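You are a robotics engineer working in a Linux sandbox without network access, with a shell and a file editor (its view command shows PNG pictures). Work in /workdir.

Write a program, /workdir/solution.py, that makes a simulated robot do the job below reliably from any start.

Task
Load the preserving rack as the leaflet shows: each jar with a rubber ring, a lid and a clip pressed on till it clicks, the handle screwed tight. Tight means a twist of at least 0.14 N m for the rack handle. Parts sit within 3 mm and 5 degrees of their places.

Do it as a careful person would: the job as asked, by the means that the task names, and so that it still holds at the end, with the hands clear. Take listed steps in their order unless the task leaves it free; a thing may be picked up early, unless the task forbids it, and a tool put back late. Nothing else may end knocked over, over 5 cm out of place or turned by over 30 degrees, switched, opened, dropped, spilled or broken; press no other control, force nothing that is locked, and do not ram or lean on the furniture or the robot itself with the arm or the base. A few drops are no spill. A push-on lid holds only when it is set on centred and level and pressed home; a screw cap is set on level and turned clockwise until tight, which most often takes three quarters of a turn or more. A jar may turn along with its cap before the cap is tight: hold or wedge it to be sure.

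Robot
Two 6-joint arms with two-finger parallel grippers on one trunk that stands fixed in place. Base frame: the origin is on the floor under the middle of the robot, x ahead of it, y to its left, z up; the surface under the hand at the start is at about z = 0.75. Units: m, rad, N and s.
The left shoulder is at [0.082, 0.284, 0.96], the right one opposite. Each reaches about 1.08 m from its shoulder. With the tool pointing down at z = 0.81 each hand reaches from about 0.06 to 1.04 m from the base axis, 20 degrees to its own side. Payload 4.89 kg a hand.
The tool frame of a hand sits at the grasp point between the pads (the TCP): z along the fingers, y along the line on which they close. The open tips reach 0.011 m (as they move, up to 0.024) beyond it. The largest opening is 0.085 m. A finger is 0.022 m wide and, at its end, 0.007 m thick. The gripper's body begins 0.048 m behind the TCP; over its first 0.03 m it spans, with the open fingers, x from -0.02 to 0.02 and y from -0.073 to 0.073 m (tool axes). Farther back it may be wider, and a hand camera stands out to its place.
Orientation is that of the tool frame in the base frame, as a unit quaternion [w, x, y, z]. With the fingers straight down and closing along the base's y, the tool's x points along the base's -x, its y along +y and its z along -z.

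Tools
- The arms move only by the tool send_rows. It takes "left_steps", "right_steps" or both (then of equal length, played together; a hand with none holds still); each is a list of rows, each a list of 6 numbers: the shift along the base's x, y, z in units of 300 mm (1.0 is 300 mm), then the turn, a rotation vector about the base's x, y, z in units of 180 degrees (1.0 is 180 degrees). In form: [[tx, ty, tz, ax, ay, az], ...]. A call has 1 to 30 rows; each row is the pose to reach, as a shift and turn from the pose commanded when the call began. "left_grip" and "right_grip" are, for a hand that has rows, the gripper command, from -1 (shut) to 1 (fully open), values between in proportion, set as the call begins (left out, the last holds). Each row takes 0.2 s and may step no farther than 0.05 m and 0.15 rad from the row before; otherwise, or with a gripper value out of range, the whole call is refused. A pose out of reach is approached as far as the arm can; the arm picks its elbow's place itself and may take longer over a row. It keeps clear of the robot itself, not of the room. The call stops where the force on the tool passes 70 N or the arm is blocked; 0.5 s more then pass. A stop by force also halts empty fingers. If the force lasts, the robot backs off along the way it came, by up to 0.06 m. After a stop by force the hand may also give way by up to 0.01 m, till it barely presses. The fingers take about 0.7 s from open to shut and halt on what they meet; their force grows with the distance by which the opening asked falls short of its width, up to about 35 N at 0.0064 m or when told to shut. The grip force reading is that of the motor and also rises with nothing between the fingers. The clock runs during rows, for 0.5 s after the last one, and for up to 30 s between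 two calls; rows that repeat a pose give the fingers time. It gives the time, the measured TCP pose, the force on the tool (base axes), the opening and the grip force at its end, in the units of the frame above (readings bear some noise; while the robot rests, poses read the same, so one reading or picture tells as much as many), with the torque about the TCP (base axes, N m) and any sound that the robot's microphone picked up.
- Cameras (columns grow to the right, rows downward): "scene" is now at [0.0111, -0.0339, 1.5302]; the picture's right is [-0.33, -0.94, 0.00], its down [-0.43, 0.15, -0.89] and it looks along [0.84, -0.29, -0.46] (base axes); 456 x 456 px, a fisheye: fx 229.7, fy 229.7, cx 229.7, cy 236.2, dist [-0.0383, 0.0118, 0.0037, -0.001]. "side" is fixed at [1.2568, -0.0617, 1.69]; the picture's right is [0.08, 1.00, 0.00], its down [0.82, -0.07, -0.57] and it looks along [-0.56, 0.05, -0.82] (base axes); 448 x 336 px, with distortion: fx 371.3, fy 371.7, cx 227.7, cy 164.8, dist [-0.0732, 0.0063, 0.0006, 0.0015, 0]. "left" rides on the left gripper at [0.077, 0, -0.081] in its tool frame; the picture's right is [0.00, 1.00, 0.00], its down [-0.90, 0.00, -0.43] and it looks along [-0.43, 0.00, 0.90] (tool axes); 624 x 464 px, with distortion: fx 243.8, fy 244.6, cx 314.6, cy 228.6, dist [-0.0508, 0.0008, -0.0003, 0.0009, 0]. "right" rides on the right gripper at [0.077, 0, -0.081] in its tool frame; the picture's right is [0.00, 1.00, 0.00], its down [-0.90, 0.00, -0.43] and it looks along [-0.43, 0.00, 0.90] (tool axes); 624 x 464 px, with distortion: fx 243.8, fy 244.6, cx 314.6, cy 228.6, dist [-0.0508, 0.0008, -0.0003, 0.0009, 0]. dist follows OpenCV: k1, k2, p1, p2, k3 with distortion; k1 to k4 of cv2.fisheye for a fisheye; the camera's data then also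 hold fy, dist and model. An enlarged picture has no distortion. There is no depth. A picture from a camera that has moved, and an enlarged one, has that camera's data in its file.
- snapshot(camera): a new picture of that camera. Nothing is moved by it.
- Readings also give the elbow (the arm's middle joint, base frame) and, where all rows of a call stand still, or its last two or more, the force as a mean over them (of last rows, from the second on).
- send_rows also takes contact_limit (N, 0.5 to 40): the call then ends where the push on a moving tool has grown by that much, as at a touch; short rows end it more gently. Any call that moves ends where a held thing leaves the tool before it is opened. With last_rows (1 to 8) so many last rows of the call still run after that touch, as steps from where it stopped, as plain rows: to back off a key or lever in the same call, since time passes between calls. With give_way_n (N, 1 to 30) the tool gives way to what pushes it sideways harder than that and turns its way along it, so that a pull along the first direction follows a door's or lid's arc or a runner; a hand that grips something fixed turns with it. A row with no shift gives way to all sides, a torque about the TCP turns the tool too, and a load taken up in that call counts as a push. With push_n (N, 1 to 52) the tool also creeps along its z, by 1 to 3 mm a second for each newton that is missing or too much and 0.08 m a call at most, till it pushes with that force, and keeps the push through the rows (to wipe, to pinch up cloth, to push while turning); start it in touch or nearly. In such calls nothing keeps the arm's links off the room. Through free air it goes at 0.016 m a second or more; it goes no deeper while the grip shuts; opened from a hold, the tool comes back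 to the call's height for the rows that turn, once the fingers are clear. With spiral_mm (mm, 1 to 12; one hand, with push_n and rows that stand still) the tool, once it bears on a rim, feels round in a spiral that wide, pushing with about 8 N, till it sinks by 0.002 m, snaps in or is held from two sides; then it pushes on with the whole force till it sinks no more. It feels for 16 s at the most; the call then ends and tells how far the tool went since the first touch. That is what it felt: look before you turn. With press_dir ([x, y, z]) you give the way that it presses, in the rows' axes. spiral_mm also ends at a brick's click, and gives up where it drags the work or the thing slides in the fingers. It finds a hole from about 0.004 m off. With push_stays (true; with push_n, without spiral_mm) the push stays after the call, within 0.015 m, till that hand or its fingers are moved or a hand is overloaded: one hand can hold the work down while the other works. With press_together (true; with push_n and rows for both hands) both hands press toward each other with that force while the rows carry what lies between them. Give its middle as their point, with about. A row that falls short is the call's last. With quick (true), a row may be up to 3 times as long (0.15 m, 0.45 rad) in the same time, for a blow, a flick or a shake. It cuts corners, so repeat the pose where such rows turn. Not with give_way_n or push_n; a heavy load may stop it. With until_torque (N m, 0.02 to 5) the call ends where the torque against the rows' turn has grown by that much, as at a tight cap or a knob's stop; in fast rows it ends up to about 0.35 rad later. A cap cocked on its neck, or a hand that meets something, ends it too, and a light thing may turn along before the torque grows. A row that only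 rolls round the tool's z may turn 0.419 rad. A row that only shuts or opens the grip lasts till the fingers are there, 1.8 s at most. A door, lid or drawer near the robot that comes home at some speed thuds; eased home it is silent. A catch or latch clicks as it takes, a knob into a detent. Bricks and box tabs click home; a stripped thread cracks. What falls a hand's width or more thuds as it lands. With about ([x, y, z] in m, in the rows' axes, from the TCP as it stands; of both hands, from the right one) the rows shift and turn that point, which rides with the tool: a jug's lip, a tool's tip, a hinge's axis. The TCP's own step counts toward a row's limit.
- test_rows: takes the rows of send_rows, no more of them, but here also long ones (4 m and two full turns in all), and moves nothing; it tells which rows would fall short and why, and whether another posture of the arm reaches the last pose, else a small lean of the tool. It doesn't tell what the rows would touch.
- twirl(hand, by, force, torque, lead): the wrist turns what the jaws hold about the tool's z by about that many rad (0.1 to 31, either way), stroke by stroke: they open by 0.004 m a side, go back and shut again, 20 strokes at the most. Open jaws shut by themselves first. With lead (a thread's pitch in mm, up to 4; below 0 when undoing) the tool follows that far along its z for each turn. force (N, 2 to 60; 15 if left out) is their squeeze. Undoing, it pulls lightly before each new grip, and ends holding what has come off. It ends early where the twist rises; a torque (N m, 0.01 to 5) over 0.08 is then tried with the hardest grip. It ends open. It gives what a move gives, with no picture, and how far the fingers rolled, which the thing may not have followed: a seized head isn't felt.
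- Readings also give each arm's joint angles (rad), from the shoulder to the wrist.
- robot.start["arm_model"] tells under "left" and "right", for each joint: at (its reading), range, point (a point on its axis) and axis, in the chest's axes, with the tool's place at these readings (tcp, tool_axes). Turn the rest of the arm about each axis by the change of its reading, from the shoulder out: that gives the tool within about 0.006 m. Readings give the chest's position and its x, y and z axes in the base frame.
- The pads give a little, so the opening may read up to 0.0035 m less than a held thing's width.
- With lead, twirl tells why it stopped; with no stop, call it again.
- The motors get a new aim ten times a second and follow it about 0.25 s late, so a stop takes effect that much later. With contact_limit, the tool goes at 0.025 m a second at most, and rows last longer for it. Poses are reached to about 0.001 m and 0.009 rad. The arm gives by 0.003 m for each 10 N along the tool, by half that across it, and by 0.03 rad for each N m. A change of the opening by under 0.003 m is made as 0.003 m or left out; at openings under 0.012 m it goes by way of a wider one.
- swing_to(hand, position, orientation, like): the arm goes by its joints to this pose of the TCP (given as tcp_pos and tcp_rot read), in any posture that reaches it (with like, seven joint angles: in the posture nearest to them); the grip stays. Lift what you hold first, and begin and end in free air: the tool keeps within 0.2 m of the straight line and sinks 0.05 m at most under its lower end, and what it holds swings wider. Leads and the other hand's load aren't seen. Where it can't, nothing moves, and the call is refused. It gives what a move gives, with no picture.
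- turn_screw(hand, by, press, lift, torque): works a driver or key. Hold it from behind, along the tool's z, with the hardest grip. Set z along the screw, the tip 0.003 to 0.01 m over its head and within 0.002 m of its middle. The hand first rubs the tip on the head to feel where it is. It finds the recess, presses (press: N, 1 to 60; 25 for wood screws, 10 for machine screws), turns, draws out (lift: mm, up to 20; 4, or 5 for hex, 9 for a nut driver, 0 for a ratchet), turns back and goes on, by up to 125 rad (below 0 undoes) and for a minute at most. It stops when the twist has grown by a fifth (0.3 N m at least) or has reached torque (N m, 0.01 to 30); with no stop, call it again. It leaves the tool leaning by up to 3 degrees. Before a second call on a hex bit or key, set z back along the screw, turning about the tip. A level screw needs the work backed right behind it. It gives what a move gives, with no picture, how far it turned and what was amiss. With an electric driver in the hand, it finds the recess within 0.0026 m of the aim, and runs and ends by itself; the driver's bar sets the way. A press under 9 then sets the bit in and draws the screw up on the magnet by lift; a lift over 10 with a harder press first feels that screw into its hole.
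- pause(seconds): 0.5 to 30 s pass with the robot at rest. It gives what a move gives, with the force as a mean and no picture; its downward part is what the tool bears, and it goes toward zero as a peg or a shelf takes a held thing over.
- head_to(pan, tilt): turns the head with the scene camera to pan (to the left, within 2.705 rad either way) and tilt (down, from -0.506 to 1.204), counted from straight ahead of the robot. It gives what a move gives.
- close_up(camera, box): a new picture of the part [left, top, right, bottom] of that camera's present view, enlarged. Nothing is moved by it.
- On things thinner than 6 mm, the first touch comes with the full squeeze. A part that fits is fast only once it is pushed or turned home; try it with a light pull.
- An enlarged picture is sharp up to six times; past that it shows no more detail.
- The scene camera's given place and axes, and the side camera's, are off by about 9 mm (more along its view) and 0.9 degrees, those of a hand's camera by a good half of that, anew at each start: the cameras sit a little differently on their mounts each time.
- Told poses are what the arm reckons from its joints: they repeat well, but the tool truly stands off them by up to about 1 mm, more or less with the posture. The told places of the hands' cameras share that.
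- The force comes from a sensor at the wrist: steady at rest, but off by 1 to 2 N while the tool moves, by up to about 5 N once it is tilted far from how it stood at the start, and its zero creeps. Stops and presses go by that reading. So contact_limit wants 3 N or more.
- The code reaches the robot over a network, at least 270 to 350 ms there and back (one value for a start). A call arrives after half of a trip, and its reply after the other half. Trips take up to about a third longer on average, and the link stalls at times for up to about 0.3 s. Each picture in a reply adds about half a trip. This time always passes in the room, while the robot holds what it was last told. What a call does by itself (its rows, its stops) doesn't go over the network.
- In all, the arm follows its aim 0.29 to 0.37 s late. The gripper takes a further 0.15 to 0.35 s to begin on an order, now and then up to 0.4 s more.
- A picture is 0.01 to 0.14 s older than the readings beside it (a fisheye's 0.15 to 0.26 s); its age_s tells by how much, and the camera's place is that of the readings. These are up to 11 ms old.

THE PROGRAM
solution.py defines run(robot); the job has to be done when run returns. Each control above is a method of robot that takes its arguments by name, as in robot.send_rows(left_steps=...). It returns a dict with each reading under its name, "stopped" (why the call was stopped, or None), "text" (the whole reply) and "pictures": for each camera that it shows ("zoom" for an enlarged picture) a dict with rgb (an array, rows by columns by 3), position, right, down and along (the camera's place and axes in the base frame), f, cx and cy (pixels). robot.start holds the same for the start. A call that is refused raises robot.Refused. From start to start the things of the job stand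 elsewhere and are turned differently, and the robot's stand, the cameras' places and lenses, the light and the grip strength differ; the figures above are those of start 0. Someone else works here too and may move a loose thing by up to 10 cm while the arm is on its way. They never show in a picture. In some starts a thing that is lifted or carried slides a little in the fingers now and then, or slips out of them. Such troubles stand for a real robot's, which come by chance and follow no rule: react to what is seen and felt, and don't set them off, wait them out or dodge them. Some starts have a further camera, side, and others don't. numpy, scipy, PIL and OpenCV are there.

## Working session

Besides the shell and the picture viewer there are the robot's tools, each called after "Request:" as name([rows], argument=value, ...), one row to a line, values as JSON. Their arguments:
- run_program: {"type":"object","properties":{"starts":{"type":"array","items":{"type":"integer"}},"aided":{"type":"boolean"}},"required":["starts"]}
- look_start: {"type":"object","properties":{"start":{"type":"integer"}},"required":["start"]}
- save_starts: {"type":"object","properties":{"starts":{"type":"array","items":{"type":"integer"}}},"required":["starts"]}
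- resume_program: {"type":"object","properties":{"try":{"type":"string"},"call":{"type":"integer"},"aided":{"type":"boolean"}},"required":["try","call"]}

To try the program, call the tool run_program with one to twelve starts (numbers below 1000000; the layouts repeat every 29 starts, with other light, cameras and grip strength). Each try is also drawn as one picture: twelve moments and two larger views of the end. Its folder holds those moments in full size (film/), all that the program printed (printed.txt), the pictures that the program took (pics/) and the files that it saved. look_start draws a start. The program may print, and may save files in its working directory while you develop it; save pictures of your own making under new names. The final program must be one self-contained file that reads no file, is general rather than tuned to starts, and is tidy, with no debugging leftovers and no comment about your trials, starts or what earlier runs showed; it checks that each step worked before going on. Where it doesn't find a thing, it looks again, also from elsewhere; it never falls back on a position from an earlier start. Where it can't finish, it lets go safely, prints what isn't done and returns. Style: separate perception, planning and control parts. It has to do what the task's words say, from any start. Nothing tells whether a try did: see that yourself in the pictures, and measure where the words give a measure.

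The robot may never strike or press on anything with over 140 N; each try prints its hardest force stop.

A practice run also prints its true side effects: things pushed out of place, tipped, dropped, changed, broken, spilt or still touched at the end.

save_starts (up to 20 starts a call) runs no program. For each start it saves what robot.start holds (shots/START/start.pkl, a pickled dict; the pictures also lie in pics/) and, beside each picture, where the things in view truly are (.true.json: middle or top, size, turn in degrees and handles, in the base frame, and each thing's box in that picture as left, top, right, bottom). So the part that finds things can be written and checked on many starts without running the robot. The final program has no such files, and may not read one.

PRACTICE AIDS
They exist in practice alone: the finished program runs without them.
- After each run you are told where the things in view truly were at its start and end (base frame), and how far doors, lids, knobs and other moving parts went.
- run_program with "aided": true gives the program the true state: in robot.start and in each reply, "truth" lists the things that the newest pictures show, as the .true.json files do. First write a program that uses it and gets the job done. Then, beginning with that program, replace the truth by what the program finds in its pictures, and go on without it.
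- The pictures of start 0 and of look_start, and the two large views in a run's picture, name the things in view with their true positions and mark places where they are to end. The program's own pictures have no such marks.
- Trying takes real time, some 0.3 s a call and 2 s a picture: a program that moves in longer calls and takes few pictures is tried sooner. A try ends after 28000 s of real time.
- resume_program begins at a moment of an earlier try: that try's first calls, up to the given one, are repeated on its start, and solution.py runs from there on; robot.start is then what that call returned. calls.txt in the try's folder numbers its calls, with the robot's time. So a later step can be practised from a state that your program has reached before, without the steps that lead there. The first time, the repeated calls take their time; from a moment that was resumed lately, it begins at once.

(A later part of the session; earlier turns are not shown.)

```bash
cd /workdir/dev; cat src/42_grips.py src/44_planner.py; cat debug.py
```

```text
@dataclass(eq=False)
class Grip:
    """A way to hold a thing."""
    pose: np.ndarray                # of the tool, in the thing's axes
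    width: float                    # between the pads
    opening: float                  # of the fingers as they come and go
    firm: bool                      # fit to put the thing in its place with
    cost: float


def grips(spot, closing, toward, depth, width, pitches, play=6, firm=False, cost=0.0):
    """Grips on one spot of a thing, in its axes and in mm, with the camera on either side.

    The fingers point `toward` the spot, tipped by each pitch about the closing line,
    and the leading corner of the pads goes `depth` past it. They open by `play` a side."""
    result = []
    for pitch, side in itertools.product(np.multiply(pitches, DEG), (1, -1)):
        z = turned(closing * pitch)[:3, :3] @ toward
        bite = (depth - 11 * abs(np.sin(pitch))) / np.cos(pitch) * MM
        tcp = np.multiply(spot, MM) + z * (bite - fingertip(width * MM))
        result.append(Grip(pointing(tcp, z, side * np.cross(closing, z)), width * MM,
                           (width + 2 * play) * MM, firm, cost))
    return result


def clip_grips():
    """From above by the loop; for a lying clip also by the legs, or across loop and bridge."""
    result = grips((0, 0, 13.8), X, -Z, 5.4, 22, (0, 8, 14, 20, 26), firm=True)
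    for pitch, height in ((-45, 11.5), (-30, 18.2), (-15, 20), (0, 20), (20, 23)):
        result += grips((0, 0, height), X, Y, 5.5, 22, [pitch], play=5)
    for pitch, height in ((-45, -7), (-30, -5), (0, -3), (25, -2)):
        result += grips((0, 0, height), X, Y, 5.5, 60.2, [pitch], play=5.5, cost=0.3)
    return result + grips((0, 0, 13), Z, Y, 5.5, 14.8, (0, 20, -20, 35, -35, 50, -50),
                          play=4, cost=0.3)


def ring_grips():
    """By its wall, with the pads' ends or corners; failing that across, which squashes it."""
    result = grips((23.2, 0, 0), X, -Z, 1.5, 6.8, [0], play=4.1, firm=True)
    corners = (12, 7), (22, 9), (35, 11.5), (50, 15.5)      # pitch, and shift along the wall
    for (pitch, along), sign in itertools.product(corners, (1, -1)):
        result += grips((24.6, sign * along, 0), X, -Z, 1.5, 5, [sign * pitch], play=6.5, cost=2)
    return (result + grips((0, 0, 0), X, -Z, 5, 26, (0, 25, 50), play=20, cost=4)
            + grips((0, 0, 0), X, Y, 7, 26, (0, 20, -20), play=20, cost=4))


GRIPS = {
    JAR: (grips((0, 0, 18), X, -Z, 14, 54, (0, 8, 16, 24), play=7, firm=True)
          + grips((0, 0, 5), X, -Z, 16, 54, (45, 60), play=8)
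          + grips((0, 0, 0), X, Y, 12, 54, (0, 20, -20), play=8)),
    RING: ring_grips(),
    LID: (grips((0, 0, 0), X, -Z, 4, 54, [0], firm=True)
          + grips((0, 3, 0), X, -Z, 4, 54, (7, 14, 21), firm=True)
          + grips((0, 6, 0), X, -Z, 4, 54, (30, 40))
          + grips((0, 0, 0), X, -Z, 6, 54, [55], cost=1)
          + grips((0, 0, 0), X, Y, 7, 54, (0, 20, -20), cost=1)),
    CLIP: clip_grips(),
    HANDLE: (grips((0, 0, 0), X, -Z, 10, 28, [0], play=7, firm=True)
             + grips((0, 0, -4), X, -Z, 11, 28, (30, 45, 60), play=7)
             + grips((0, 0, 0), X, Y, 11, 28, (0, 20, -20), play=7))}
# Round the shoulder of a jar, to centre what lies on it.
SQUEEZES = grips((0, 0, 33), X, -Z, 8, 54, (0, 8, 16, 24), play=15)

# How far a thing, or the fingers round it, must travel straight; and how high it waits above.
ENTRY = {JAR: 30 * MM, RING: 3 * MM, LID: 10 * MM, CLIP: 20 * MM, HANDLE: 8 * MM}
HOVER = {JAR: 35 * MM, RING: 19 * MM, LID: 26 * MM, CLIP: 38 * MM, HANDLE: 22 * MM}
# How far above its seat a part is when it first bears: the fingers round a ring meet the neck,
# and the handle stops where its thread begins.
BEARING = {RING: 9 * MM, HANDLE: 5.5 * MM}
# The leans, in degrees, with which a part may be brought to a seat that is hard to reach.
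LEANS = {JAR: (1, 2), RING: range(2, 21, 2), LID: (1.5, 3), CLIP: (1.5, 3), HANDLE: (1, 2, 3)}
# How far above its seat a part may come to a stop and still count as set down.
SLACK = {JAR: 8 * MM, RING: 9 * MM, LID: 3.5 * MM, CLIP: 6 * MM, HANDLE: 3.5 * MM}
# The pitch of the spiral in which a part that has met a rim feels for the way in.
SPIRAL = {JAR: 1.5 * MM, LID: 1.0 * MM, HANDLE: 0.6 * MM}
STANDOFF = 0.08


def spins(kind, step=15):
    """The turns about its own axis that leave a thing the same."""
    return np.array([turned(Z * turn * DEG) for turn in range(0, 360, step if kind.round else 180)])


@functools.cache
def hand_points(width, opening):
    """Points on the hand, in tool axes, with the fingers both at this width and this opening.

    They take in the room through which its back passes on the way in and out."""
    points = [(WRIST_AND_CAMERA + PALM).at(frame(-back * Z)).surface(14 * MM)
              for back in (0, STANDOFF / 2, STANDOFF)]
    for fingers in (gripper_solids(width), gripper_solids(opening)):
        fine, coarse = fingers.surface(3.5 * MM), fingers.surface(10 * MM)
        points += [fine[fine[:, 2] > fine[:, 2].max() - 13 * MM], coarse]
    return np.concatenate(points)


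@dataclass(eq=False)
class Goal:
    """Where a thing may be put: in a place of the rack, or aside to be taken anew."""
    poses: np.ndarray
    costs: np.ndarray
    place: Place = None


@dataclass(eq=False)
class Move:
    """Taking a thing with one arm and putting it somewhere."""
    arm: "Arm"
    thing: Thing
    grip: Grip
    tool: np.ndarray                # the pose in which it is taken
    goal: Goal
    cost: float


class Planner:
    """Chooses arms, grips and poses that are within reach and clear of everything."""

    def __init__(self, scene, arms):
        self.scene, self.arms = scene, arms
        self.whim = 0.0             # grows with setbacks, so that other ways get their turn
        self.random = np.random.default_rng(0)
        self.blocked = Solids()     # where something unseen was felt on the bench
        self.misses = []            # the moves that came to nothing since a thing was last taken

    def surroundings(self, without):
        bench = self.scene.bench
        return self.scene.solids(without) + bench.backdrop + bench.stands

    def goal_at(self, place):
        kind = place.kind
        seat = shifted(self.scene.seat(place), BEARING.get(kind, 0) * Z)
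        foot = frame(kind.points[:, 2].min() * Z)
        poses, costs = [seat], [0]
        for lean, arm in itertools.product(LEANS[kind], self.arms):
            axis = unit(np.cross(seat[:3, 3] - arm.kinematics.base, Z))
            poses.append(nudged(seat @ foot, 0 * Z, axis * lean * DEG) @ inverse(foot))
            costs.append(0.5 * lean)
        turns = spins(kind)
        poses = (np.array(poses)[:, None] @ turns).reshape(-1, 4, 4)
        return Goal(poses, np.repeat(costs, len(turns)), place)

    def goal_aside(self, thing):
        """On open level ground that both arms reach with ease.

        At best the thing is upright there; if it has to tilt, its top points to the robot."""
        bench, obstacles = self.scene.bench, self.surroundings([thing]) + self.blocked
        spots = grid(np.arange(0.48, 0.8, 0.02), np.arange(-0.4, 0.31, 0.02), [0])
        spots[:, 2] = bench.level(spots)
        room = np.minimum(obstacles.distance(spots + 0.01 * Z, 0.12),
                          obstacles.distance(spots + 0.07 * Z, 0.16) / 1.3)
        merit = (np.minimum(room, np.abs(bench.inside_board(spots)) * 1.6)
                 - 0.15 * norm(spots[:, :2] - (0.6, 0))
                 + self.whim * 0.005 * self.random.random(len(spots)))
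        tilts = np.arange(-60, 61, 20) if thing.kind in (RING, LID) else np.array([-90, 0, 90])
        poses = spins(JAR)[:, None] @ [turned(X * tilt * DEG) for tilt in tilts]
        poses[..., 2, 3] = -carry(poses[0], thing.kind.points)[..., 2].min(-1)
        costs = 4 + 14 * np.abs(tilts) / 90 + 2 * poses[..., 0, 2]
        return Goal(shifted(poses.reshape(-1, 4, 4), spots[merit.argmax()]), costs.ravel())

    def best_tool(self, arm, grip, tools, costs, entries, obstacles, ground, bound=np.inf):
        """The cheapest of these tool poses that is feasible and costs less than the bound.

        `entries` are the shifts from which the hand comes in straight. Returns cost and pose."""
        angles = arm.kinematics.angles(np.stack([tools, shifted(tools, entries)]))
        bend, spin = angles[..., 2].min(0), angles[0, :, 5]
        tilt = angle(tools[:, :3, 2], -Z)
        sight = angle(tools[:, :3, :3] @ CAMERA_MOUNT[:3, 2], -Z)
        turn = Rotation.from_matrix(tools[:, :3, :3] @ arm.pose[:3, :3].T).magnitude()
        costs = (costs + (tilt / (30 * DEG)) ** 2 + np.maximum(sight / (20 * DEG) - 1.5, 0) ** 2
                 + 4 * np.maximum(0.55 - bend, 0) + np.maximum(np.abs(spin) - 2.2, 0)
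                 + 0.1 * np.abs(spin - arm.angles[5]) + 0.3 * np.minimum(turn / (12 * DEG), 1)
                 + self.whim * self.random.random(len(tools)))
        feasible = (bend >= LEAST_BEND) & (np.abs(spin) < MOST_SPIN) & (tilt < 62 * DEG)
        points, best = hand_points(grip.width, grip.opening), None
        for index in np.flatnonzero(feasible)[np.argsort(costs[feasible])]:
            if costs[index] >= bound:
                break
            hand = carry(tools[index], points)
            sunk = 0.7 - ground.distance(hand, 0.7 * MM).min() / MM
            if sunk > 2.5:
                continue
            links = arm.kinematics.chain(angles[0, index])[1]
            room = min(obstacles.distance(hand, 10 * MM).min(),
                       (obstacles + ground).distance(links, 2 * LINK_RADIUS).min() - LINK_RADIUS)
            cost = costs[index] + 5 * (1 - room / (10 * MM)) ** 2 + 3 * sunk
            if room > 0.7 * MM and cost < bound:
                bound, best = cost, (cost, tools[index])
        return best

    def taking(self, arm, thing, grip, bound):
        """The best pose in which to take a thing with this grip.

        Where need be, the grip is shallower, or the hand leans toward the shoulder; but a ring
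        that lies flat on the ground is too thin for either."""
        kind, bench, pose = thing.kind, self.scene.bench, thing.pose
        if kind.round:
            level = np.cross(Z, pose[:3, 2]) if thing.tilt > 5 * DEG else bench.origin[:3, 0]
            pose = pointing(thing.position, pose[:3, 2], level)
        tools = pose @ spins(kind) @ grip.pose
        costs = np.full(len(tools), grip.cost, float)
        ground, obstacles = bench.ground, self.surroundings([thing])
        if kind is RING:
            ground = (ground + bench.stands).grown(-1.2 * MM)
            obstacles = self.scene.solids([thing]) + bench.backdrop
            costs += 3 * np.abs(tools[:, :3, 1] @ bench.origin[:3, 0])
        else:
            backs = np.array([0, 1.5, 3, 4.5])
            tools = np.concatenate([tools @ frame(-back * MM * Z) for back in backs])
            costs = (costs + 0.15 * backs[:, None] ** 2).ravel()
        flat = bench.ground.distance(thing.position) < 3 * MM
        if norm(thing.position - arm.kinematics.base) > 0.85 and not flat:
            tips = frame(fingertip(grip.width) * Z)
            axis, leans = unit(np.cross(thing.position - arm.kinematics.base, Z)), np.arange(4) * 5
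            leant = np.tile(tools @ tips, (len(leans), 1, 1, 1))
            for poses, lean in zip(leant, leans):
                poses[:, :3, :3] = turned(axis * lean * DEG)[:3, :3] @ poses[:, :3, :3]
            tools, costs = leant.reshape(-1, 4, 4) @ inverse(tips), (costs + leans[:, None]).ravel()
        eyes = (tools @ frame(-STANDOFF * Z) @ CAMERA_MOUNT)[:, :3, 3]
        costs += 4 * self.scene.solids([thing]).near(thing.position, 0.1).hide(eyes, thing.position)
        for miss in self.misses:
            turns = Rotation.from_matrix(tools[:, :3, :3] @ miss.tool[:3, :3].T).magnitude()
            costs += ((norm(tools[:, :3, 3] - miss.tool[:3, 3]) < 0.04)
                      * (2 * (miss.grip.width == grip.width) + 4 * np.maximum(1 - turns, 0)))
        entries = -ENTRY[kind] * tools[:, :3, 2]
        return self.best_tool(arm, grip, tools, costs, entries, obstacles, ground, bound)

    def putting(self, arm, thing, grip, goal, bound=np.inf):
        """The best pose in which to let go of a thing that is held with this grip."""
        if goal.place and not grip.firm:
            return None
        obstacles = self.surroundings([thing, *(goal.place.stack if goal.place else [])])
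        ground = self.scene.bench.ground
        if thing is arm.thing or thing.kind is RING:
            ground = ground.grown(-5 * MM)
        return self.best_tool(arm, grip, goal.poses @ grip.pose, goal.costs, ENTRY[thing.kind] * Z,
                              obstacles, ground, bound)

    def next_move(self, things, place):
        """The best first move toward bringing one of these things to the place.

        What has come to lie on the rack is in the way, and goes first. Putting a thing aside
        leaves it still to be put in its place."""
        home, best, bound = self.goal_at(place), None, np.inf
        ways = list(itertools.product(self.arms, GRIPS[place.kind]))
        puts = [self.putting(arm, things[0], grip, home) for arm, grip in ways]
        rest = min((put[0] for put in puts if put), default=0)
        for thing in things:
            for goal, (arm, grip) in itertools.product((home, self.goal_aside(thing)), ways):
                extra = norm(thing.position - arm.pose[:3, 3]) - thing.score
                extra += rest * (goal is not home)
                extra -= 50 * (self.scene.bench.outside_rack(thing.position) < 0)
                if goal.costs.min() + extra >= bound or goal.place and not grip.firm:
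                    continue
                take = self.taking(arm, thing, grip, bound - extra - goal.costs.min())
                put = take and self.putting(arm, thing, grip, goal, bound - extra - take[0])
                if put:
                    bound = extra + take[0] + put[0]
                    best = Move(arm, thing, grip, take[1], goal, bound)
        return best

    def squaring(self, thing, place):
        """The move that shuts the fingers round a jar, along the line on which a part is off."""
        seat, best, bound = self.scene.seat(place)[:3, 3], None, np.inf
        off = unit((thing.position - seat + 0.01 * thing.pose[:3, 2]) * (1, 1, 0))
        jar = seat + (SEAT_HEIGHT[JAR] - SEAT_HEIGHT[place.kind]) * Z
        obstacles = self.surroundings([thing, *place.stack])
        for arm, grip in itertools.product(self.arms, SQUEEZES):
            tools = shifted(spins(JAR) @ grip.pose, jar)
            costs = 5 * norm(np.cross(tools[:, :3, 1], off)) + norm(jar - arm.pose[:3, 3])
            found = self.best_tool(arm, grip, tools, costs, ENTRY[JAR] * Z, obstacles, Solids(), bound)
            if found:
                bound, best = found[0], Move(arm, thing, grip, found[1], None, found[0])
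        return best


# ---------------------------------------------------------------- development logging
import pickle, time, traceback, builtins
np.set_printoptions(suppress=True, precision=1, linewidth=200)
D = dict(pic=0, truth=[], looks=[], t=0, job=None, n=0, w0=time.time(), setbacks=0)
class Abort(BaseException): pass
MAXPICS, MAXSET = 330, 14
def log(*a):
    with open('log.txt', 'a') as f: builtins.print(f"{D['t']:6.1f}", *a, file=f)
def print(*a):
    log('!!', *a); builtins.print(*a); D['setbacks'] += 1
    if D['setbacks'] > MAXSET: raise Abort
def pz(T):
    return f"({T[0,3]*1e3:.1f},{T[1,3]*1e3:.1f},{T[2,3]*1e3:.1f}) t{angle(T[:3,2],Z)/DEG:.0f}"
def tz(T):
    return f"({T[0,3]*1e3:.1f},{T[1,3]*1e3:.1f},{T[2,3]*1e3:.1f}) t{angle(T[:3,2],-Z)/DEG:.0f} y{np.arctan2(T[1,0],T[0,0])/DEG:.0f}"
NAMES = dict(jar='plum jar', ring='rubber ring', lid='glass lid', clip='spring clip')
def err(kind, T):
    c = [t for t in D['truth'] if t['name'] == NAMES.get(kind.name)]
    if not c: return ''
    t = min(c, key=lambda t: norm(t['centre'] - T[:3, 3]))
    return f"err{(T[:3,3]-t['centre'])*1e3} tt{t['tilt']}"
SHIM = {'arm_model': {'left': {'point': [[0.06, 0.42, 0.0]]}, 'right': {'point': [[0.06, -0.42, 0.0]]}}, 'chest position': [0.0, 0.0001, 0.96]}
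class Spy:
    def __init__(s, r):
        s.r = r; s.start = r.start; s.Refused = r.Refused; s.n = 0
        if 'left' not in (r.start.get('pictures') or {}) or 'arm_model' not in r.start:
            s.start = dict(SHIM, **r.pause(seconds=0.5))
            s.start['pictures'] = {h: r.snapshot(camera=h)['pictures'][h] for h in ('left', 'right')}
    def __getattr__(s, name):
        def call(**k):
            r = getattr(s.r, name)(**k); s.n += 1; D['t'] = r.get('time', D['t']); D['n'] = s.n
            if r.get('pictures'):
                D['pic'] += 1; T = r.get('truth') or []; D['truth'] = T['things'] if isinstance(T, dict) else T
            odd = [x[:110] for x in r['text'].split('\n') if x.startswith(('heard', 'stopped', 'fingers'))]
            h = 'left' if 'left_steps' in k or k.get('hand') == 'left' else 'right'
            if name == 'twirl': odd += [x[:200] for x in r['text'].split('\n') if 'roll' in x or 'torque asked' in x]
            if name != 'close_up' and (odd or 'push_n' in k):
                log('    #', s.n, name, k.get('push_n', ''), 'WARY' if k.get('contact_limit') == BUMP else '', np.array(r[h+'_tcp_pos'])*1e3, 'F', r[h+'_wrist_force'], 'w', r[h+'_gripper_width'], *odd)
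            return r
        return call
def wrap(cls, name, after, before=None):
    f = getattr(cls, name)
    def g(self, *a, **k):
        b = before(self, *a) if before else None
        t0 = time.process_time(); r = f(self, *a, **k); D['cpu'] = time.process_time() - t0
        after(self, r, b, *a); return r
    setattr(cls, name, g)
_enlarge = Camera.enlarge
def enlarge(self, limits):
    if D['pic'] > MAXPICS: raise Abort
    p = _enlarge(self, limits); q = dict(p); q['jpg'] = cv2.imencode('.jpg', q.pop('rgb'), [cv2.IMWRITE_JPEG_QUALITY, 96, cv2.IMWRITE_JPEG_SAMPLING_FACTOR, cv2.IMWRITE_JPEG_SAMPLING_FACTOR_444])[1]
    sc = D['job'].scene; st = lambda t: t and (t.kind.name, t.pose.copy(), t.score)
    q.update(i=D['pic'], hand=self.arm.side, mount=self.mount, white=self.white, opening=self.arm.opening, tcp=self.arm.pose, limits=list(limits), truth=D['truth'], tag=D.get('tag'),
             things=[st(t) for t in sc.things], rack=st(sc.rack), stands=sc.bench and (sc.bench.stands.poses, sc.bench.stands.halves, sc.bench.stands.bores),
             placed=[sc.things.index(p.thing) if p.thing else None for p in sc.places], subject=D.get('subject'), origin=sc.bench and sc.bench.origin)
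    with open('pics.pkl', 'ab') as f: pickle.dump(q, f)
    return p
Camera.enlarge = enlarge
def tag(name):
    def b(self, x=None, *a):
        sc = D['job'].scene; D['tag'] = name
        D['subject'] = sc.things.index(x) if isinstance(x, Thing) and x in sc.things else sc.places.index(x) if isinstance(x, Place) else ([k.name for k in a[0]], a[1], a[2]) if name == 'survey' else None
        return x.pose.copy() if isinstance(x, Thing) else sc.landmark(x).pose.copy() if isinstance(x, Place) else len(sc.things)
    return b
mv = lambda a, b: f"d{difference(a,b)[0]*1e3} r{norm(difference(a,b)[1])/DEG:.1f}"
wrap(Camera, 'calibrate', lambda s, r, b: log('calib', s.arm.side, r, mv(CAMERA_MOUNT, s.mount)), tag('calib'))
wrap(Camera, 'survey', lambda s, r, b, sc, *z: log(f"survey p{D['pic']} cpu{D['cpu']:.0f}", z[1:], *[f"\n          {t.kind.name} {pz(t.pose)} s{t.score:.2f}" for t in sc.things[b:]]), tag('survey'))
wrap(Camera, 'find_again', lambda s, r, b, t, sc: log(f"  again p{D['pic']}", r, t.kind.name, pz(t.pose), f's{t.score:.2f}', mv(b, t.pose), err(t.kind, t.pose)), tag('again'))
wrap(Camera, 'find_held', lambda s, r, b, t: log(f"  held p{D['pic']}", r, f's{t.score:.2f}', mv(b, t.pose), err(t.kind, t.pose)), tag('held'))
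wrap(Camera, 'find_landmark', lambda s, r, b, p, sc: log(f"  mark p{D['pic']}", r, mv(b, sc.landmark(p).pose), err(sc.landmark(p).kind, sc.landmark(p).pose)), tag('mark'))
wrap(Camera, 'find_seated', lambda s, r, b, p, sc: log(f"  seated p{D['pic']}", r and (f's{r.score:.2f} d{(r.position-sc.seat(p)[:3,3])*1e3} t{r.tilt/DEG:.1f} '+err(r.kind, r.pose))), tag('seated'))
wrap(Job, 'aim', lambda s, m, b, ts, p: log(f"MOVE {p.name} #{D['n']} wall{time.time()-D['w0']:.0f}", m.arm.side, 'grip', GRIPS[p.kind].index(m.grip), tz(m.tool), 'to', 'place' if m.goal.place else 'aside'+pz(m.goal.poses[0]), f'c{m.cost:.1f}'))
wrap(Job, 'feel_way', lambda s, r, b, arm, tool, *a: log(f'  feel {tz(tool)} short {r*1e3:.1f}', f'{norm(arm.force-arm.free_force):.1f}N', 'off', (arm.pose[:2,3]-tool[:2,3])*1e3))
wrap(Arm, 'take_hold', lambda s, r, b, t, g: log('  hold', r, f'{s.opening*1e3:.1f}'))
wrap(Arm, 'feel_round', lambda s, r, b, *a: log(f'  SPIRAL {r} #{D["n"]} moved', (s.pose[:3,3]-b)*1e3), lambda s, *a: s.pose[:3,3].copy())
def _wr(s, sc):
    D['tag'] = 'watch'; D['subject'] = None; return sc.rack.pose.copy()
wrap(Camera, 'watch_rack', lambda s, r, b, sc: log(f"  watch p{D['pic']}", mv(b, sc.rack.pose)), _wr)
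wrap(Job, 'settle', lambda s, r, b, t, p: log('  settled', p.name), lambda s, t, p: log(f"SETTLE {p.name} #{D['n']}", pz(t.pose)))
wrap(Arm, 'squeeze', lambda s, r, b, *a: log('  squeezed'))
def run(robot):
    job = D['job'] = Job(Spy(robot))
    try:
        DEV(job)
    except Abort: log('ABORT'); builtins.print('ABORT')
    except Exception:
        log(traceback.format_exc()); builtins.print(traceback.format_exc()[-300:])
    builtins.print('missing', [p.name for p in job.scene.places if not p.thing], 'cpu', round(time.process_time()), 'wall', round(time.time()-D['w0']), 'pics', D['pic'], 'calls', D['n'])
def DEV(job):
    job.do(); job.finish()
```

```bash
cd /workdir/dev; cat src/25_kit.py src/30_view.py
```

```text
# ======================================================================================
# What the parts and the hand look like
# ======================================================================================
ANY_COLOUR = np.eye(3) * 0.65
LIGHT_AND_BLUE = np.array([[0.3, 0.5, 0.2], [-1, 0, 1]])
HUE = np.array([[-1.5, 1.5, 0], [0, -0.7, 0.7]])
RED_ON_GREEN = np.array([[0.6, -0.6, 0]])


@dataclass(eq=False)
class Look:
    """The edges that a camera sees of a thing, as edge samples in the thing's axes."""
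    edges: np.ndarray = field(default_factory=lambda: np.zeros((0, 6)))
    opaque: Solids = Solids()       # what hides some of them
    near: tuple = ()                # radius and height (mm) of rims that show toward the eye
    far: tuple = ()                 # and of those that show away from it
    walls: tuple = ()               # radius and height (mm) of both ends of round walls

    def seen_from(self, eye):
        bearing, distance = np.arctan2(eye[1], eye[0]), norm(eye[:2])
        edges = [self.edges]
        for sign, circles in ((1, self.near), (-1, self.far)):
            for radius, height in np.reshape(circles, (-1, 2)) * MM:
                rim = circle(radius, height)
                edges.append(rim[sign * dot(rim[:, :2], eye[:2] - rim[:, :2]) > 0])
        for radius, low, top_radius, high in np.reshape(self.walls, (-1, 4)) * MM:
            if distance > 1.2 * radius:
                for turn in bearing + np.arccos(radius / distance) * np.array([-1, 1]):
                    out = np.array([np.cos(turn), np.sin(turn), 0])
                    edges.append(segment(radius * out + low * Z, top_radius * out + high * Z))
        edges = np.concatenate(edges)
        end_on = np.abs(dot(edges[:, 3:], unit(eye - edges[:, :3]))) > 0.97
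        return edges[~end_on & ~self.opaque.hide(edges[:, :3], eye)]


@dataclass(eq=False)
class Kind:
    """A sort of thing. Its z axis is up when it is in its place."""
    name: str
    solids: Solids                  # what a hand can run into
    looks: tuple                    # how it looks from above and, if that differs, from the side
    contrast: np.ndarray            # the colour differences in which its edges show
    round: bool = True

    def __post_init__(self):
        self.points = self.solids.surface(6 * MM)
        self.radius = norm(self.points).max()


@dataclass(eq=False)
class Thing:
    kind: Kind
    pose: np.ndarray
    score: float = 0.0              # how well the picture bore it out, up to 1

    @property
    def position(self):
        return self.pose[:3, 3]

    @property
    def tilt(self):
        return angle(self.pose[:3, 2], Z)

    @property
    def solids(self):
        return self.kind.solids.at(self.pose)


def rims(*circles, count=72):
    return np.concatenate([circle(radius * MM, z * MM, count) for radius, z in circles])


def cylinders(*sizes):
    return union(cylinder(*np.multiply(size, MM)) for size in sizes)


def boxes(*sizes):
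    return union(box(*np.multiply(size, MM)) for size in sizes)


def lines(*ends):
    return np.concatenate([segment(*np.multiply(pair, MM)) for pair in ends])


def make_clip():
    """A steel U with flared legs; the bridge runs along x and carries a loop to hold."""
    outside = [(0, 20.4), (11, 20.4), (11, 7.2), (30.1, 7.2), (30.1, -15), (32, -20.2)]
    inside = [(0, 5.6), (28.6, 5.6), (28.6, -15)]
    loop = [(0, 18.8), (9, 18.8), (9, 7.2)]
    ends = []
    for side in (-1, 1):
        for path, y in itertools.product((outside, inside, loop), (-7, 7)):
            ends += [[(side * x, y, z) for x, z in pair] for pair in zip(path, path[1:])]
        ends += [[(side * x, y, z) for y in (-7, 7)] for x, z in outside[1::2]]
    width = (-7, 7)
    legs = boxes(((28.6, 30.1), width, (-20.4, 7)), ((-30.1, -28.6), width, (-20.4, 7)),
                 ((-30.1, 30.1), width, (5.6, 7.2)))
    sheets = boxes(((9, 11), width, (7, 20.4)), ((-11, -9), width, (7, 20.4)),
                   ((-11, 11), width, (18.8, 20.4)))
    look = Look(lines(*ends), (legs + sheets).grown(-0.1 * MM))
    return Kind("clip", legs + boxes(((-11, 11), width, (7, 20.4))), (look,), ANY_COLOUR, False)


def make_rack():
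    """A round plate with four wells; the origin is in the middle of the plate's top."""
    well = rims((28.2, 20.2), (30.8, 20.2))
    edges = [carry_edges(frame(place), well) for place in WELLS]
    edges += [rims((100, 0), count=180), rims((10.1, 6.3))]
    cups = union(cylinders((30.8, 0, 20.2, 28.2)).at(frame(place)) for place in WELLS)
    look = Look(np.concatenate(edges), cups.grown(-0.2 * MM))
    return Kind("rack", cylinders((10, 0, 6), (3, 0, 20)) + cups, (look,), ANY_COLOUR, False)


def make_board():
    """The origin is on its top, where the middle of the rack stands at first."""
    corners = grid(*BOARD_SIDES, [0])[[0, 1, 3, 2, 0]]
    edges = np.concatenate([segment(*pair, 5 * MM) for pair in zip(corners, corners[1:])])
    return Kind("board", box(*BOARD_SIDES, (-1 * MM, 0)), (Look(edges),), ANY_COLOUR, False)


def make_open_fingers():
    """The edges of the wide open fingers that the hand's own camera sees, in tool axes."""
    half = np.array([
        [(11.41, 43.77, -24.92), (11.41, 43.83, 5)], [(11.41, 48.78, -24.92), (11.41, 48.84, 5)],
        [(11.41, 44.63, -26.92), (11.41, 48.04, -26.92)], [(-5, 42.2, 10.16), (5, 42.2, 10.16)],
        [(-10.11, 42.14, -20), (-10.11, 42.2, 5)], [(11, 44.33, 7.59), (11, 48.04, 7.59)],
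        [(10.66, 6, -48.82), (10.66, 14.32, -48.82)],
        [(10.16, 15.32, -48.82), (4.66, 16.67, -48.82)]]) * MM
    edges = [segment(*pair, 0.7 * MM) for pair in np.r_[half, half * (1, -1, 1)]]
    pivot = frame(CAMERA_MOUNT[:3, 3])
    datum = pivot @ frame((0.78 * MM, 0, -0.24 * MM), -0.3 * DEG * Y) @ inverse(pivot)
    look = Look(carry_edges(datum, np.concatenate(edges)))
    return Kind("fingers", boxes(((-11, 11), (-49, 49), (-49, 11))), (look,), ANY_COLOUR, False)


CAMERA_MOUNT = pointing((0.077, 0, -0.0814), (-np.sin(25.5 * DEG), 0, np.cos(25.5 * DEG)), Y)
BOARD_SIDES = np.array([(-0.2, 0.13), (-0.339, 0.339)])
WELLS = grid((1, -1), (1, -1), (0,)) * 46.1 * MM
PLUMS = cylinders((24, -37, 17), (17, 17, 36.8))
JAR = Kind("jar", cylinders((27, -42, 33), (21.5, 33, 42)), (
    Look(np.r_[rims((17.55, 37.2), (17.8, 42), count=120), rims((27, 33), (21.5, 40))], PLUMS,
         near=((27, 26.5), (25, 25), (27.1, -39)), walls=((27, -39, 27, 17),)),
    Look(rims((24.4, -37.7), (17.55, 37.2), (20, 42), (27, 33)), PLUMS, walls=(
        (24.6, -37, 24.6, 16), (24.6, 16, 17.6, 26), (17.6, 26, 17.6, 37), (27, -39, 27, 17),
        (27, 27, 27, 33), (21.5, 33, 21.5, 40)))), LIGHT_AND_BLUE)
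RING = Kind("ring", cylinders((27, -1.5, 1.5, 22.2)), (
    Look(near=((27, -1), (22.2, 1)), far=((27, 1), (22.2, -1))),), RED_ON_GREEN)
LID = Kind("lid", cylinders((27, -6.5, 6.5)), (
    Look(near=((27, 2.5),), far=((27, 6.5),)),), HUE)
HANDLE = Kind("handle", cylinders((14, -12, 15), (5, -100, -12), (8, -119.6, -99.6)), (
    Look(np.r_[rims((14, 11), (10, 15), (14, -12)), rims((8, -99.6), (8, -119.6), count=48)],
         cylinders((13.8, -11.8, 11), (4.9, -99, -12), (7.9, -119.5, -99.7)),
         walls=((14, -12, 14, 11), (5, -99, 5, -12), (8, -119, 8, -100))),), ANY_COLOUR)
CLIP, RACK, BOARD, OPEN_FINGERS = make_clip(), make_rack(), make_board(), make_open_fingers()
PARTS = JAR, HANDLE, RING, LID, CLIP


def fingertip(opening):
    """How far the fingertips reach beyond the TCP; they swing on links."""
    return np.sqrt(0.0575 ** 2 - (opening / 2 - 0.0057) ** 2) - 0.033


def gripper_solids(opening):
    """The fingers and the palm at this opening, in tool axes."""
    pad, tip = opening / 2 / MM, fingertip(opening) / MM
    finger = [((-11, 11), (pad, pad + 7), (tip - 12, tip)),
              ((-11, 11), (pad, pad + 13), (tip - 40, tip - 12)),
              ((-18, 18), (pad, pad + 28), (tip - 62, tip - 40))]
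    mirrored = [(x, (-y[1], -y[0]), z) for x, y, z in finger]
    return boxes(*finger, *mirrored) + PALM


PALM = boxes(((-20, 20), (-66, 66), (-95, -48)))
WRIST_AND_CAMERA = cylinders((40, -200, -90)) + boxes(((38, 98), (-18, 18), (-125, -82)),
                                                      ((-55, -31), (-17, 17), (-121, -82)))


# ======================================================================================
# Perception
# ======================================================================================
TABLE_TOP = 0.750
FEWEST_SAMPLES = 12


class View:
    """An enlarged picture of a hand camera, with the camera's corrected pose."""

    def __init__(self, picture, mount=CAMERA_MOUNT, cover=Solids()):
        told = pointing(picture["position"], picture["along"], picture["right"])
        self.tool = told @ inverse(CAMERA_MOUNT)
        self.pose = self.tool @ mount
        self.eye = self.pose[:3, 3]
        self.cover = cover.at(self.tool)
        self.focal, self.centre = picture["f"], np.array([picture["cx"], picture["cy"]])
        rgb = cv2.GaussianBlur(np.asarray(picture["rgb"], np.float32), (0, 0), 0.8)
        self.log = np.log(rgb + 12)
        self.size = np.array(rgb.shape[1::-1])
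        self.target = self.on_level(self.size / 2, TABLE_TOP)
        self._fields = {}

    def behind(self, solids):
        """The same view, with these solids hiding what is behind them."""
        view = copy.copy(self)
        view.cover = self.cover + solids
        return view

    def project(self, points):
        local = (points - self.eye) @ self.pose[:3, :3]
        return local[..., :2] / np.maximum(local[..., 2:], 0.01) * self.focal + self.centre

    def project_edges(self, points, tangents):
        """The pixels of edge samples, and the edges' normals in the picture."""
        pixels = self.project(points)
        along = unit(self.project(points + tangents * 1e-4) - pixels)
        return pixels, along[..., ::-1] * (-1, 1)

    def on_level(self, pixels, height):
        """Where the rays through these pixels meet a level plane."""
        flat = (np.asarray(pixels, float) - self.centre) / self.focal
        rays = np.concatenate([flat, np.ones_like(flat[..., :1])], -1) @ self.pose[:3, :3].T
        return self.eye + rays * (height - self.eye[2]) / np.minimum(rays[..., 2:], -0.05)

    def shows(self, points, border=4):
        pixels = self.project(points)
        return np.all((pixels > border) & (pixels < self.size - 1 - border), axis=-1)

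    def pixel_size(self, point):
        return max((point - self.eye) @ self.pose[:3, 2], 0.01) / self.focal

    def edge_field(self, kind, grain, point):
        """Edge directions as doubled angles, in cells of about `grain` metres at the point.

        Returns the field and a cell's size in pixels."""
        cell = 2 ** (max(0, round(2 * np.log2(grain / self.pixel_size(point)))) / 2)
        key = kind.contrast.tobytes(), cell
        if key not in self._fields:
            image = cv2.resize(cv2.transform(self.log, kind.contrast), None, fx=1 / cell,
                               fy=1 / cell, interpolation=cv2.INTER_AREA)
            gx, gy = (np.atleast_3d(cv2.Sobel(image, cv2.CV_32F, 1 - k, k)) / 8 for k in (0, 1))
            xx, yy, xy = dot(gx, gx), dot(gy, gy), dot(gx, gy)
            doubled = np.dstack([xx - yy, 2 * xy]) / (xx + yy + 0.025 ** 2)[..., None]
            self._fields[key] = cv2.GaussianBlur(doubled, (0, 0), 1.0)
        return self._fields[key], cell


def sample(image, pixels, border=cv2.BORDER_REPLICATE):
    """The image's values at a 2-d array of pixel positions."""
    return cv2.remap(image, pixels.astype(np.float32), None, cv2.INTER_LINEAR, borderMode=border)


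def doubled(normals):
    x, y = normals[..., 0], normals[..., 1]
    return np.stack([x * x - y * y, 2 * x * y], -1)


def facing_edges(kind, pose, view):
    """The edge samples on the camera's side of a thing, in the thing's own axes."""
    eye = carry(inverse(pose), view.eye[None])[0]
    return kind.looks[-1 if angle(eye, Z) > 66 * DEG else 0].seen_from(eye)


def outline(kind, pose, view, every=1):
    """Those of them that this view should show."""
    edges = facing_edges(kind, pose, view)[::every]
    points = carry(pose, edges[:, :3])
    return edges[view.shows(points) & ~view.cover.hide(points, view.eye)]


def agreement(kind, poses, edges, view, grain):
    """For each pose and sample, how well an edge of the picture lies along it, and its normal."""
    image, cell = view.edge_field(kind, grain, poses[0, :3, 3])
    tangents = edges[:, 3:] @ np.swapaxes(poses[:, :3, :3], 1, 2)
    pixels, normals = view.project_edges(carry(poses, edges[:, :3]), tangents)
    seen = sample(image, (pixels + 0.5) / cell - 0.5, cv2.BORDER_CONSTANT)
    return dot(seen, doubled(normals)), normals


def rate(kind, pose, view, grain=0.3 * MM):
    """How well the picture bears out the thing. It takes edges that run in all directions."""
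    edges = outline(kind, pose, view)
    if len(edges) < FEWEST_SAMPLES:
        return 0.0
    (support,), (normals,) = agreement(kind, pose[None], edges, view, grain)
    weights = (normals @ circle(1, 0, 16)[:8, :2].T) ** 2
    weakest = np.min(support @ weights / weights.sum(0))
    shown = len(edges) / len(facing_edges(kind, pose, view))
    return (support.mean() + 2 * weakest) / 3 * min(1, shown / 0.5)


def scan(kind, poses, view, radius, grain=1.0 * MM):
    """Slides each pose across the picture by up to `radius`; gives them best first."""
    image, cell = view.edge_field(kind, grain, poses[0][:3, 3])
    reach = int(radius / view.pixel_size(poses[0][:3, 3]) / cell) + 1
    windows = np.lib.stride_tricks.sliding_window_view(
        np.pad(image, ((reach, reach + 1), (reach, reach + 1), (0, 0))), (2 * reach + 1,) * 2, (0, 1))
    results = []
    for pose in poses:
        edges = carry_edges(pose, outline(kind, pose, view, every=2))
        if len(edges) < FEWEST_SAMPLES:
            continue
        pixels, normals = view.project_edges(edges[:, :3], edges[:, 3:])
        column, row = np.rint((pixels + 0.5) / cell - 0.5).astype(int).T
        scores = np.tensordot(doubled(normals).astype(np.float32), windows[row, column], 2)
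        slide = (np.array(np.unravel_index(scores.argmax(), scores.shape))[::-1] - reach) * cell
        place = view.on_level(view.project(pose[:3, 3]) + slide, pose[2, 3])
        results.append(Thing(kind, shifted(pose, place - pose[:3, 3]), scores.max() / len(edges)))
    return sorted(results, key=lambda thing: -thing.score)


def freedom(shifts=(), turns=()):
    """Ways in which a pose may change, each as large as is likely: rows of shift and turn."""
    return np.array([[*way, 0, 0, 0] for way in shifts] + [[0, 0, 0, *way] for way in turns])


def search(kind, pose, view, ways, grain, ground=None, rounds=7, count=240):
    """Cross-entropy search for the pose whose edges agree best with the picture.

    With `ground` given, the thing has to rest on it."""
    edges = outline(kind, pose, view, every=2)
    if len(edges) < FEWEST_SAMPLES:
        return pose
    if ground is not None:
        underside = kind.points[np.argsort(ground.distance(carry(pose, kind.points)))[:160:2]]
    random = np.random.default_rng(0)
    mean, spread = np.zeros(len(ways)), np.eye(len(ways))
    for _ in range(rounds):
        tries = random.multivariate_normal(mean, spread, count)
        changes = tries @ ways
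        poses = shifted(np.tile(pose, (count, 1, 1)), changes[:, :3])
        poses[:, :3, :3] = Rotation.from_rotvec(changes[:, 3:]).as_matrix() @ pose[:3, :3]
        scores = agreement(kind, poses, edges, view, grain)[0].mean(-1) - 0.002 * dot(tries, tries)
        if ground is not None:
            scores -= unrest(ground, carry(poses, underside))
        best = tries[np.argsort(-scores)[:count // 10]]
        mean, spread = best.mean(0), 0.25 * spread + 0.75 * np.cov(best.T)
    change = mean @ ways
    return nudged(pose, change[:3], change[3:])


def unrest(ground, points):
    """The penalty for a thing with these surface points if it floats or is sunk."""
    return 0.02 * np.maximum(np.abs(ground.distance(points).min(-1)) / MM - 1, 0)


def edge_gaps(kind, view, pixels, normals, reach):
    """How many pixels along its normal each sample is from an edge, and whether it has one."""
    steps = np.arange(-reach - 1.5, reach + 1.6, 0.5)
    across = pixels[:, None] + steps[:, None] * normals[:, None]
    along = 1.5 * normals[:, None, ::-1] * (-1, 1)
    profile = sum(sample(view.log, across + k * along) for k in (-1, 0, 1)) / 3 @ kind.contrast.T
    slope = norm(profile[:, 2:] - profile[:, :-2])
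    before, here, after = slope[:, :-2], slope[:, 1:-1], slope[:, 2:]
    peaks = (here >= before) & (here > after) & (here > 0.015)
    merit = peaks * np.sqrt(here) * np.exp(-0.5 * (steps[2:-2] / (0.6 * reach)) ** 2)
    best = np.arange(len(pixels)), merit.argmax(1)
    bend = np.minimum(before[best] - 2 * here[best] + after[best], -1e-9)
    return steps[2:-2][best[1]] + 0.25 * (before[best] - after[best]) / bend, merit[best] > 0


def fit(kind, pose, views, ways, reaches=(1.2 * MM, 0.8 * MM, 0.5 * MM, 0.4 * MM)):
    """Draws the thing's edges onto the nearest edges in the pictures, by least squares."""
    total = np.zeros(len(ways))
    for reach in reaches:
        slopes, gaps = [np.zeros((0, len(ways)))], [np.zeros(0)]
        for view in views:
            edges = carry_edges(pose, outline(kind, pose, view))
            if len(edges) < FEWEST_SAMPLES:
                continue
            points, size = edges[:, :3], view.pixel_size(pose[:3, 3])
            pixels, normals = view.project_edges(points, edges[:, 3:])
            window = max(2.0, reach / size)
            gap, found = edge_gaps(kind, view, pixels, normals, window)
            motion = ways[:, None, :3] + np.cross(ways[:, None, 3:], points - pose[:3, 3])
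            slope = dot(view.project(points + 1e-3 * motion) - pixels, normals).T * 1e3
            slopes.append(slope[found] * 4 / window)
            gaps.append(gap[found] * 4 / window)
        slopes, gaps, step = np.concatenate(slopes), np.concatenate(gaps), np.zeros(len(ways))
        for _ in range(8):
            weighted = slopes.T * 0.2 / (1 + (gaps - slopes @ step) ** 2)
            step = np.linalg.solve(weighted @ slopes + np.eye(len(ways)), weighted @ gaps - total)
        total += step
        change = step @ ways
        pose = nudged(pose, change[:3], change[3:])
    return pose


def calibrate(views):
    """Where the camera truly sits on its hand, from pictures of the open fingers.

    The first view shows both fingers. Returns the mount and how well the fingers fit."""
    tool = views[0].tool
    axes = tool[:3, :3].T
    depths = [shifted(tool, views[0].pose[:3, 2] * depth) for depth in np.arange(-20, 21, 1.5) * MM]
    results = []
    for guess in scan(OPEN_FINGERS, depths, views[0], 16 * MM, 0.5 * MM)[:5]:
        pose = search(OPEN_FINGERS, guess.pose, views[0],
                      freedom(axes * 1.5 * MM, axes * 0.7 * DEG), 0.4 * MM)
        pose = fit(OPEN_FINGERS, pose, views, freedom(axes * 5 * MM, axes * 2 * DEG),
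                   np.array([0.8, 0.6, 0.4, 0.3, 0.2, 0.2]) * MM)
        results.append((inverse(pose) @ views[0].pose, rate(OPEN_FINGERS, pose, views[0], 0.1 * MM)))
    return max(results, key=lambda result: result[1])
```

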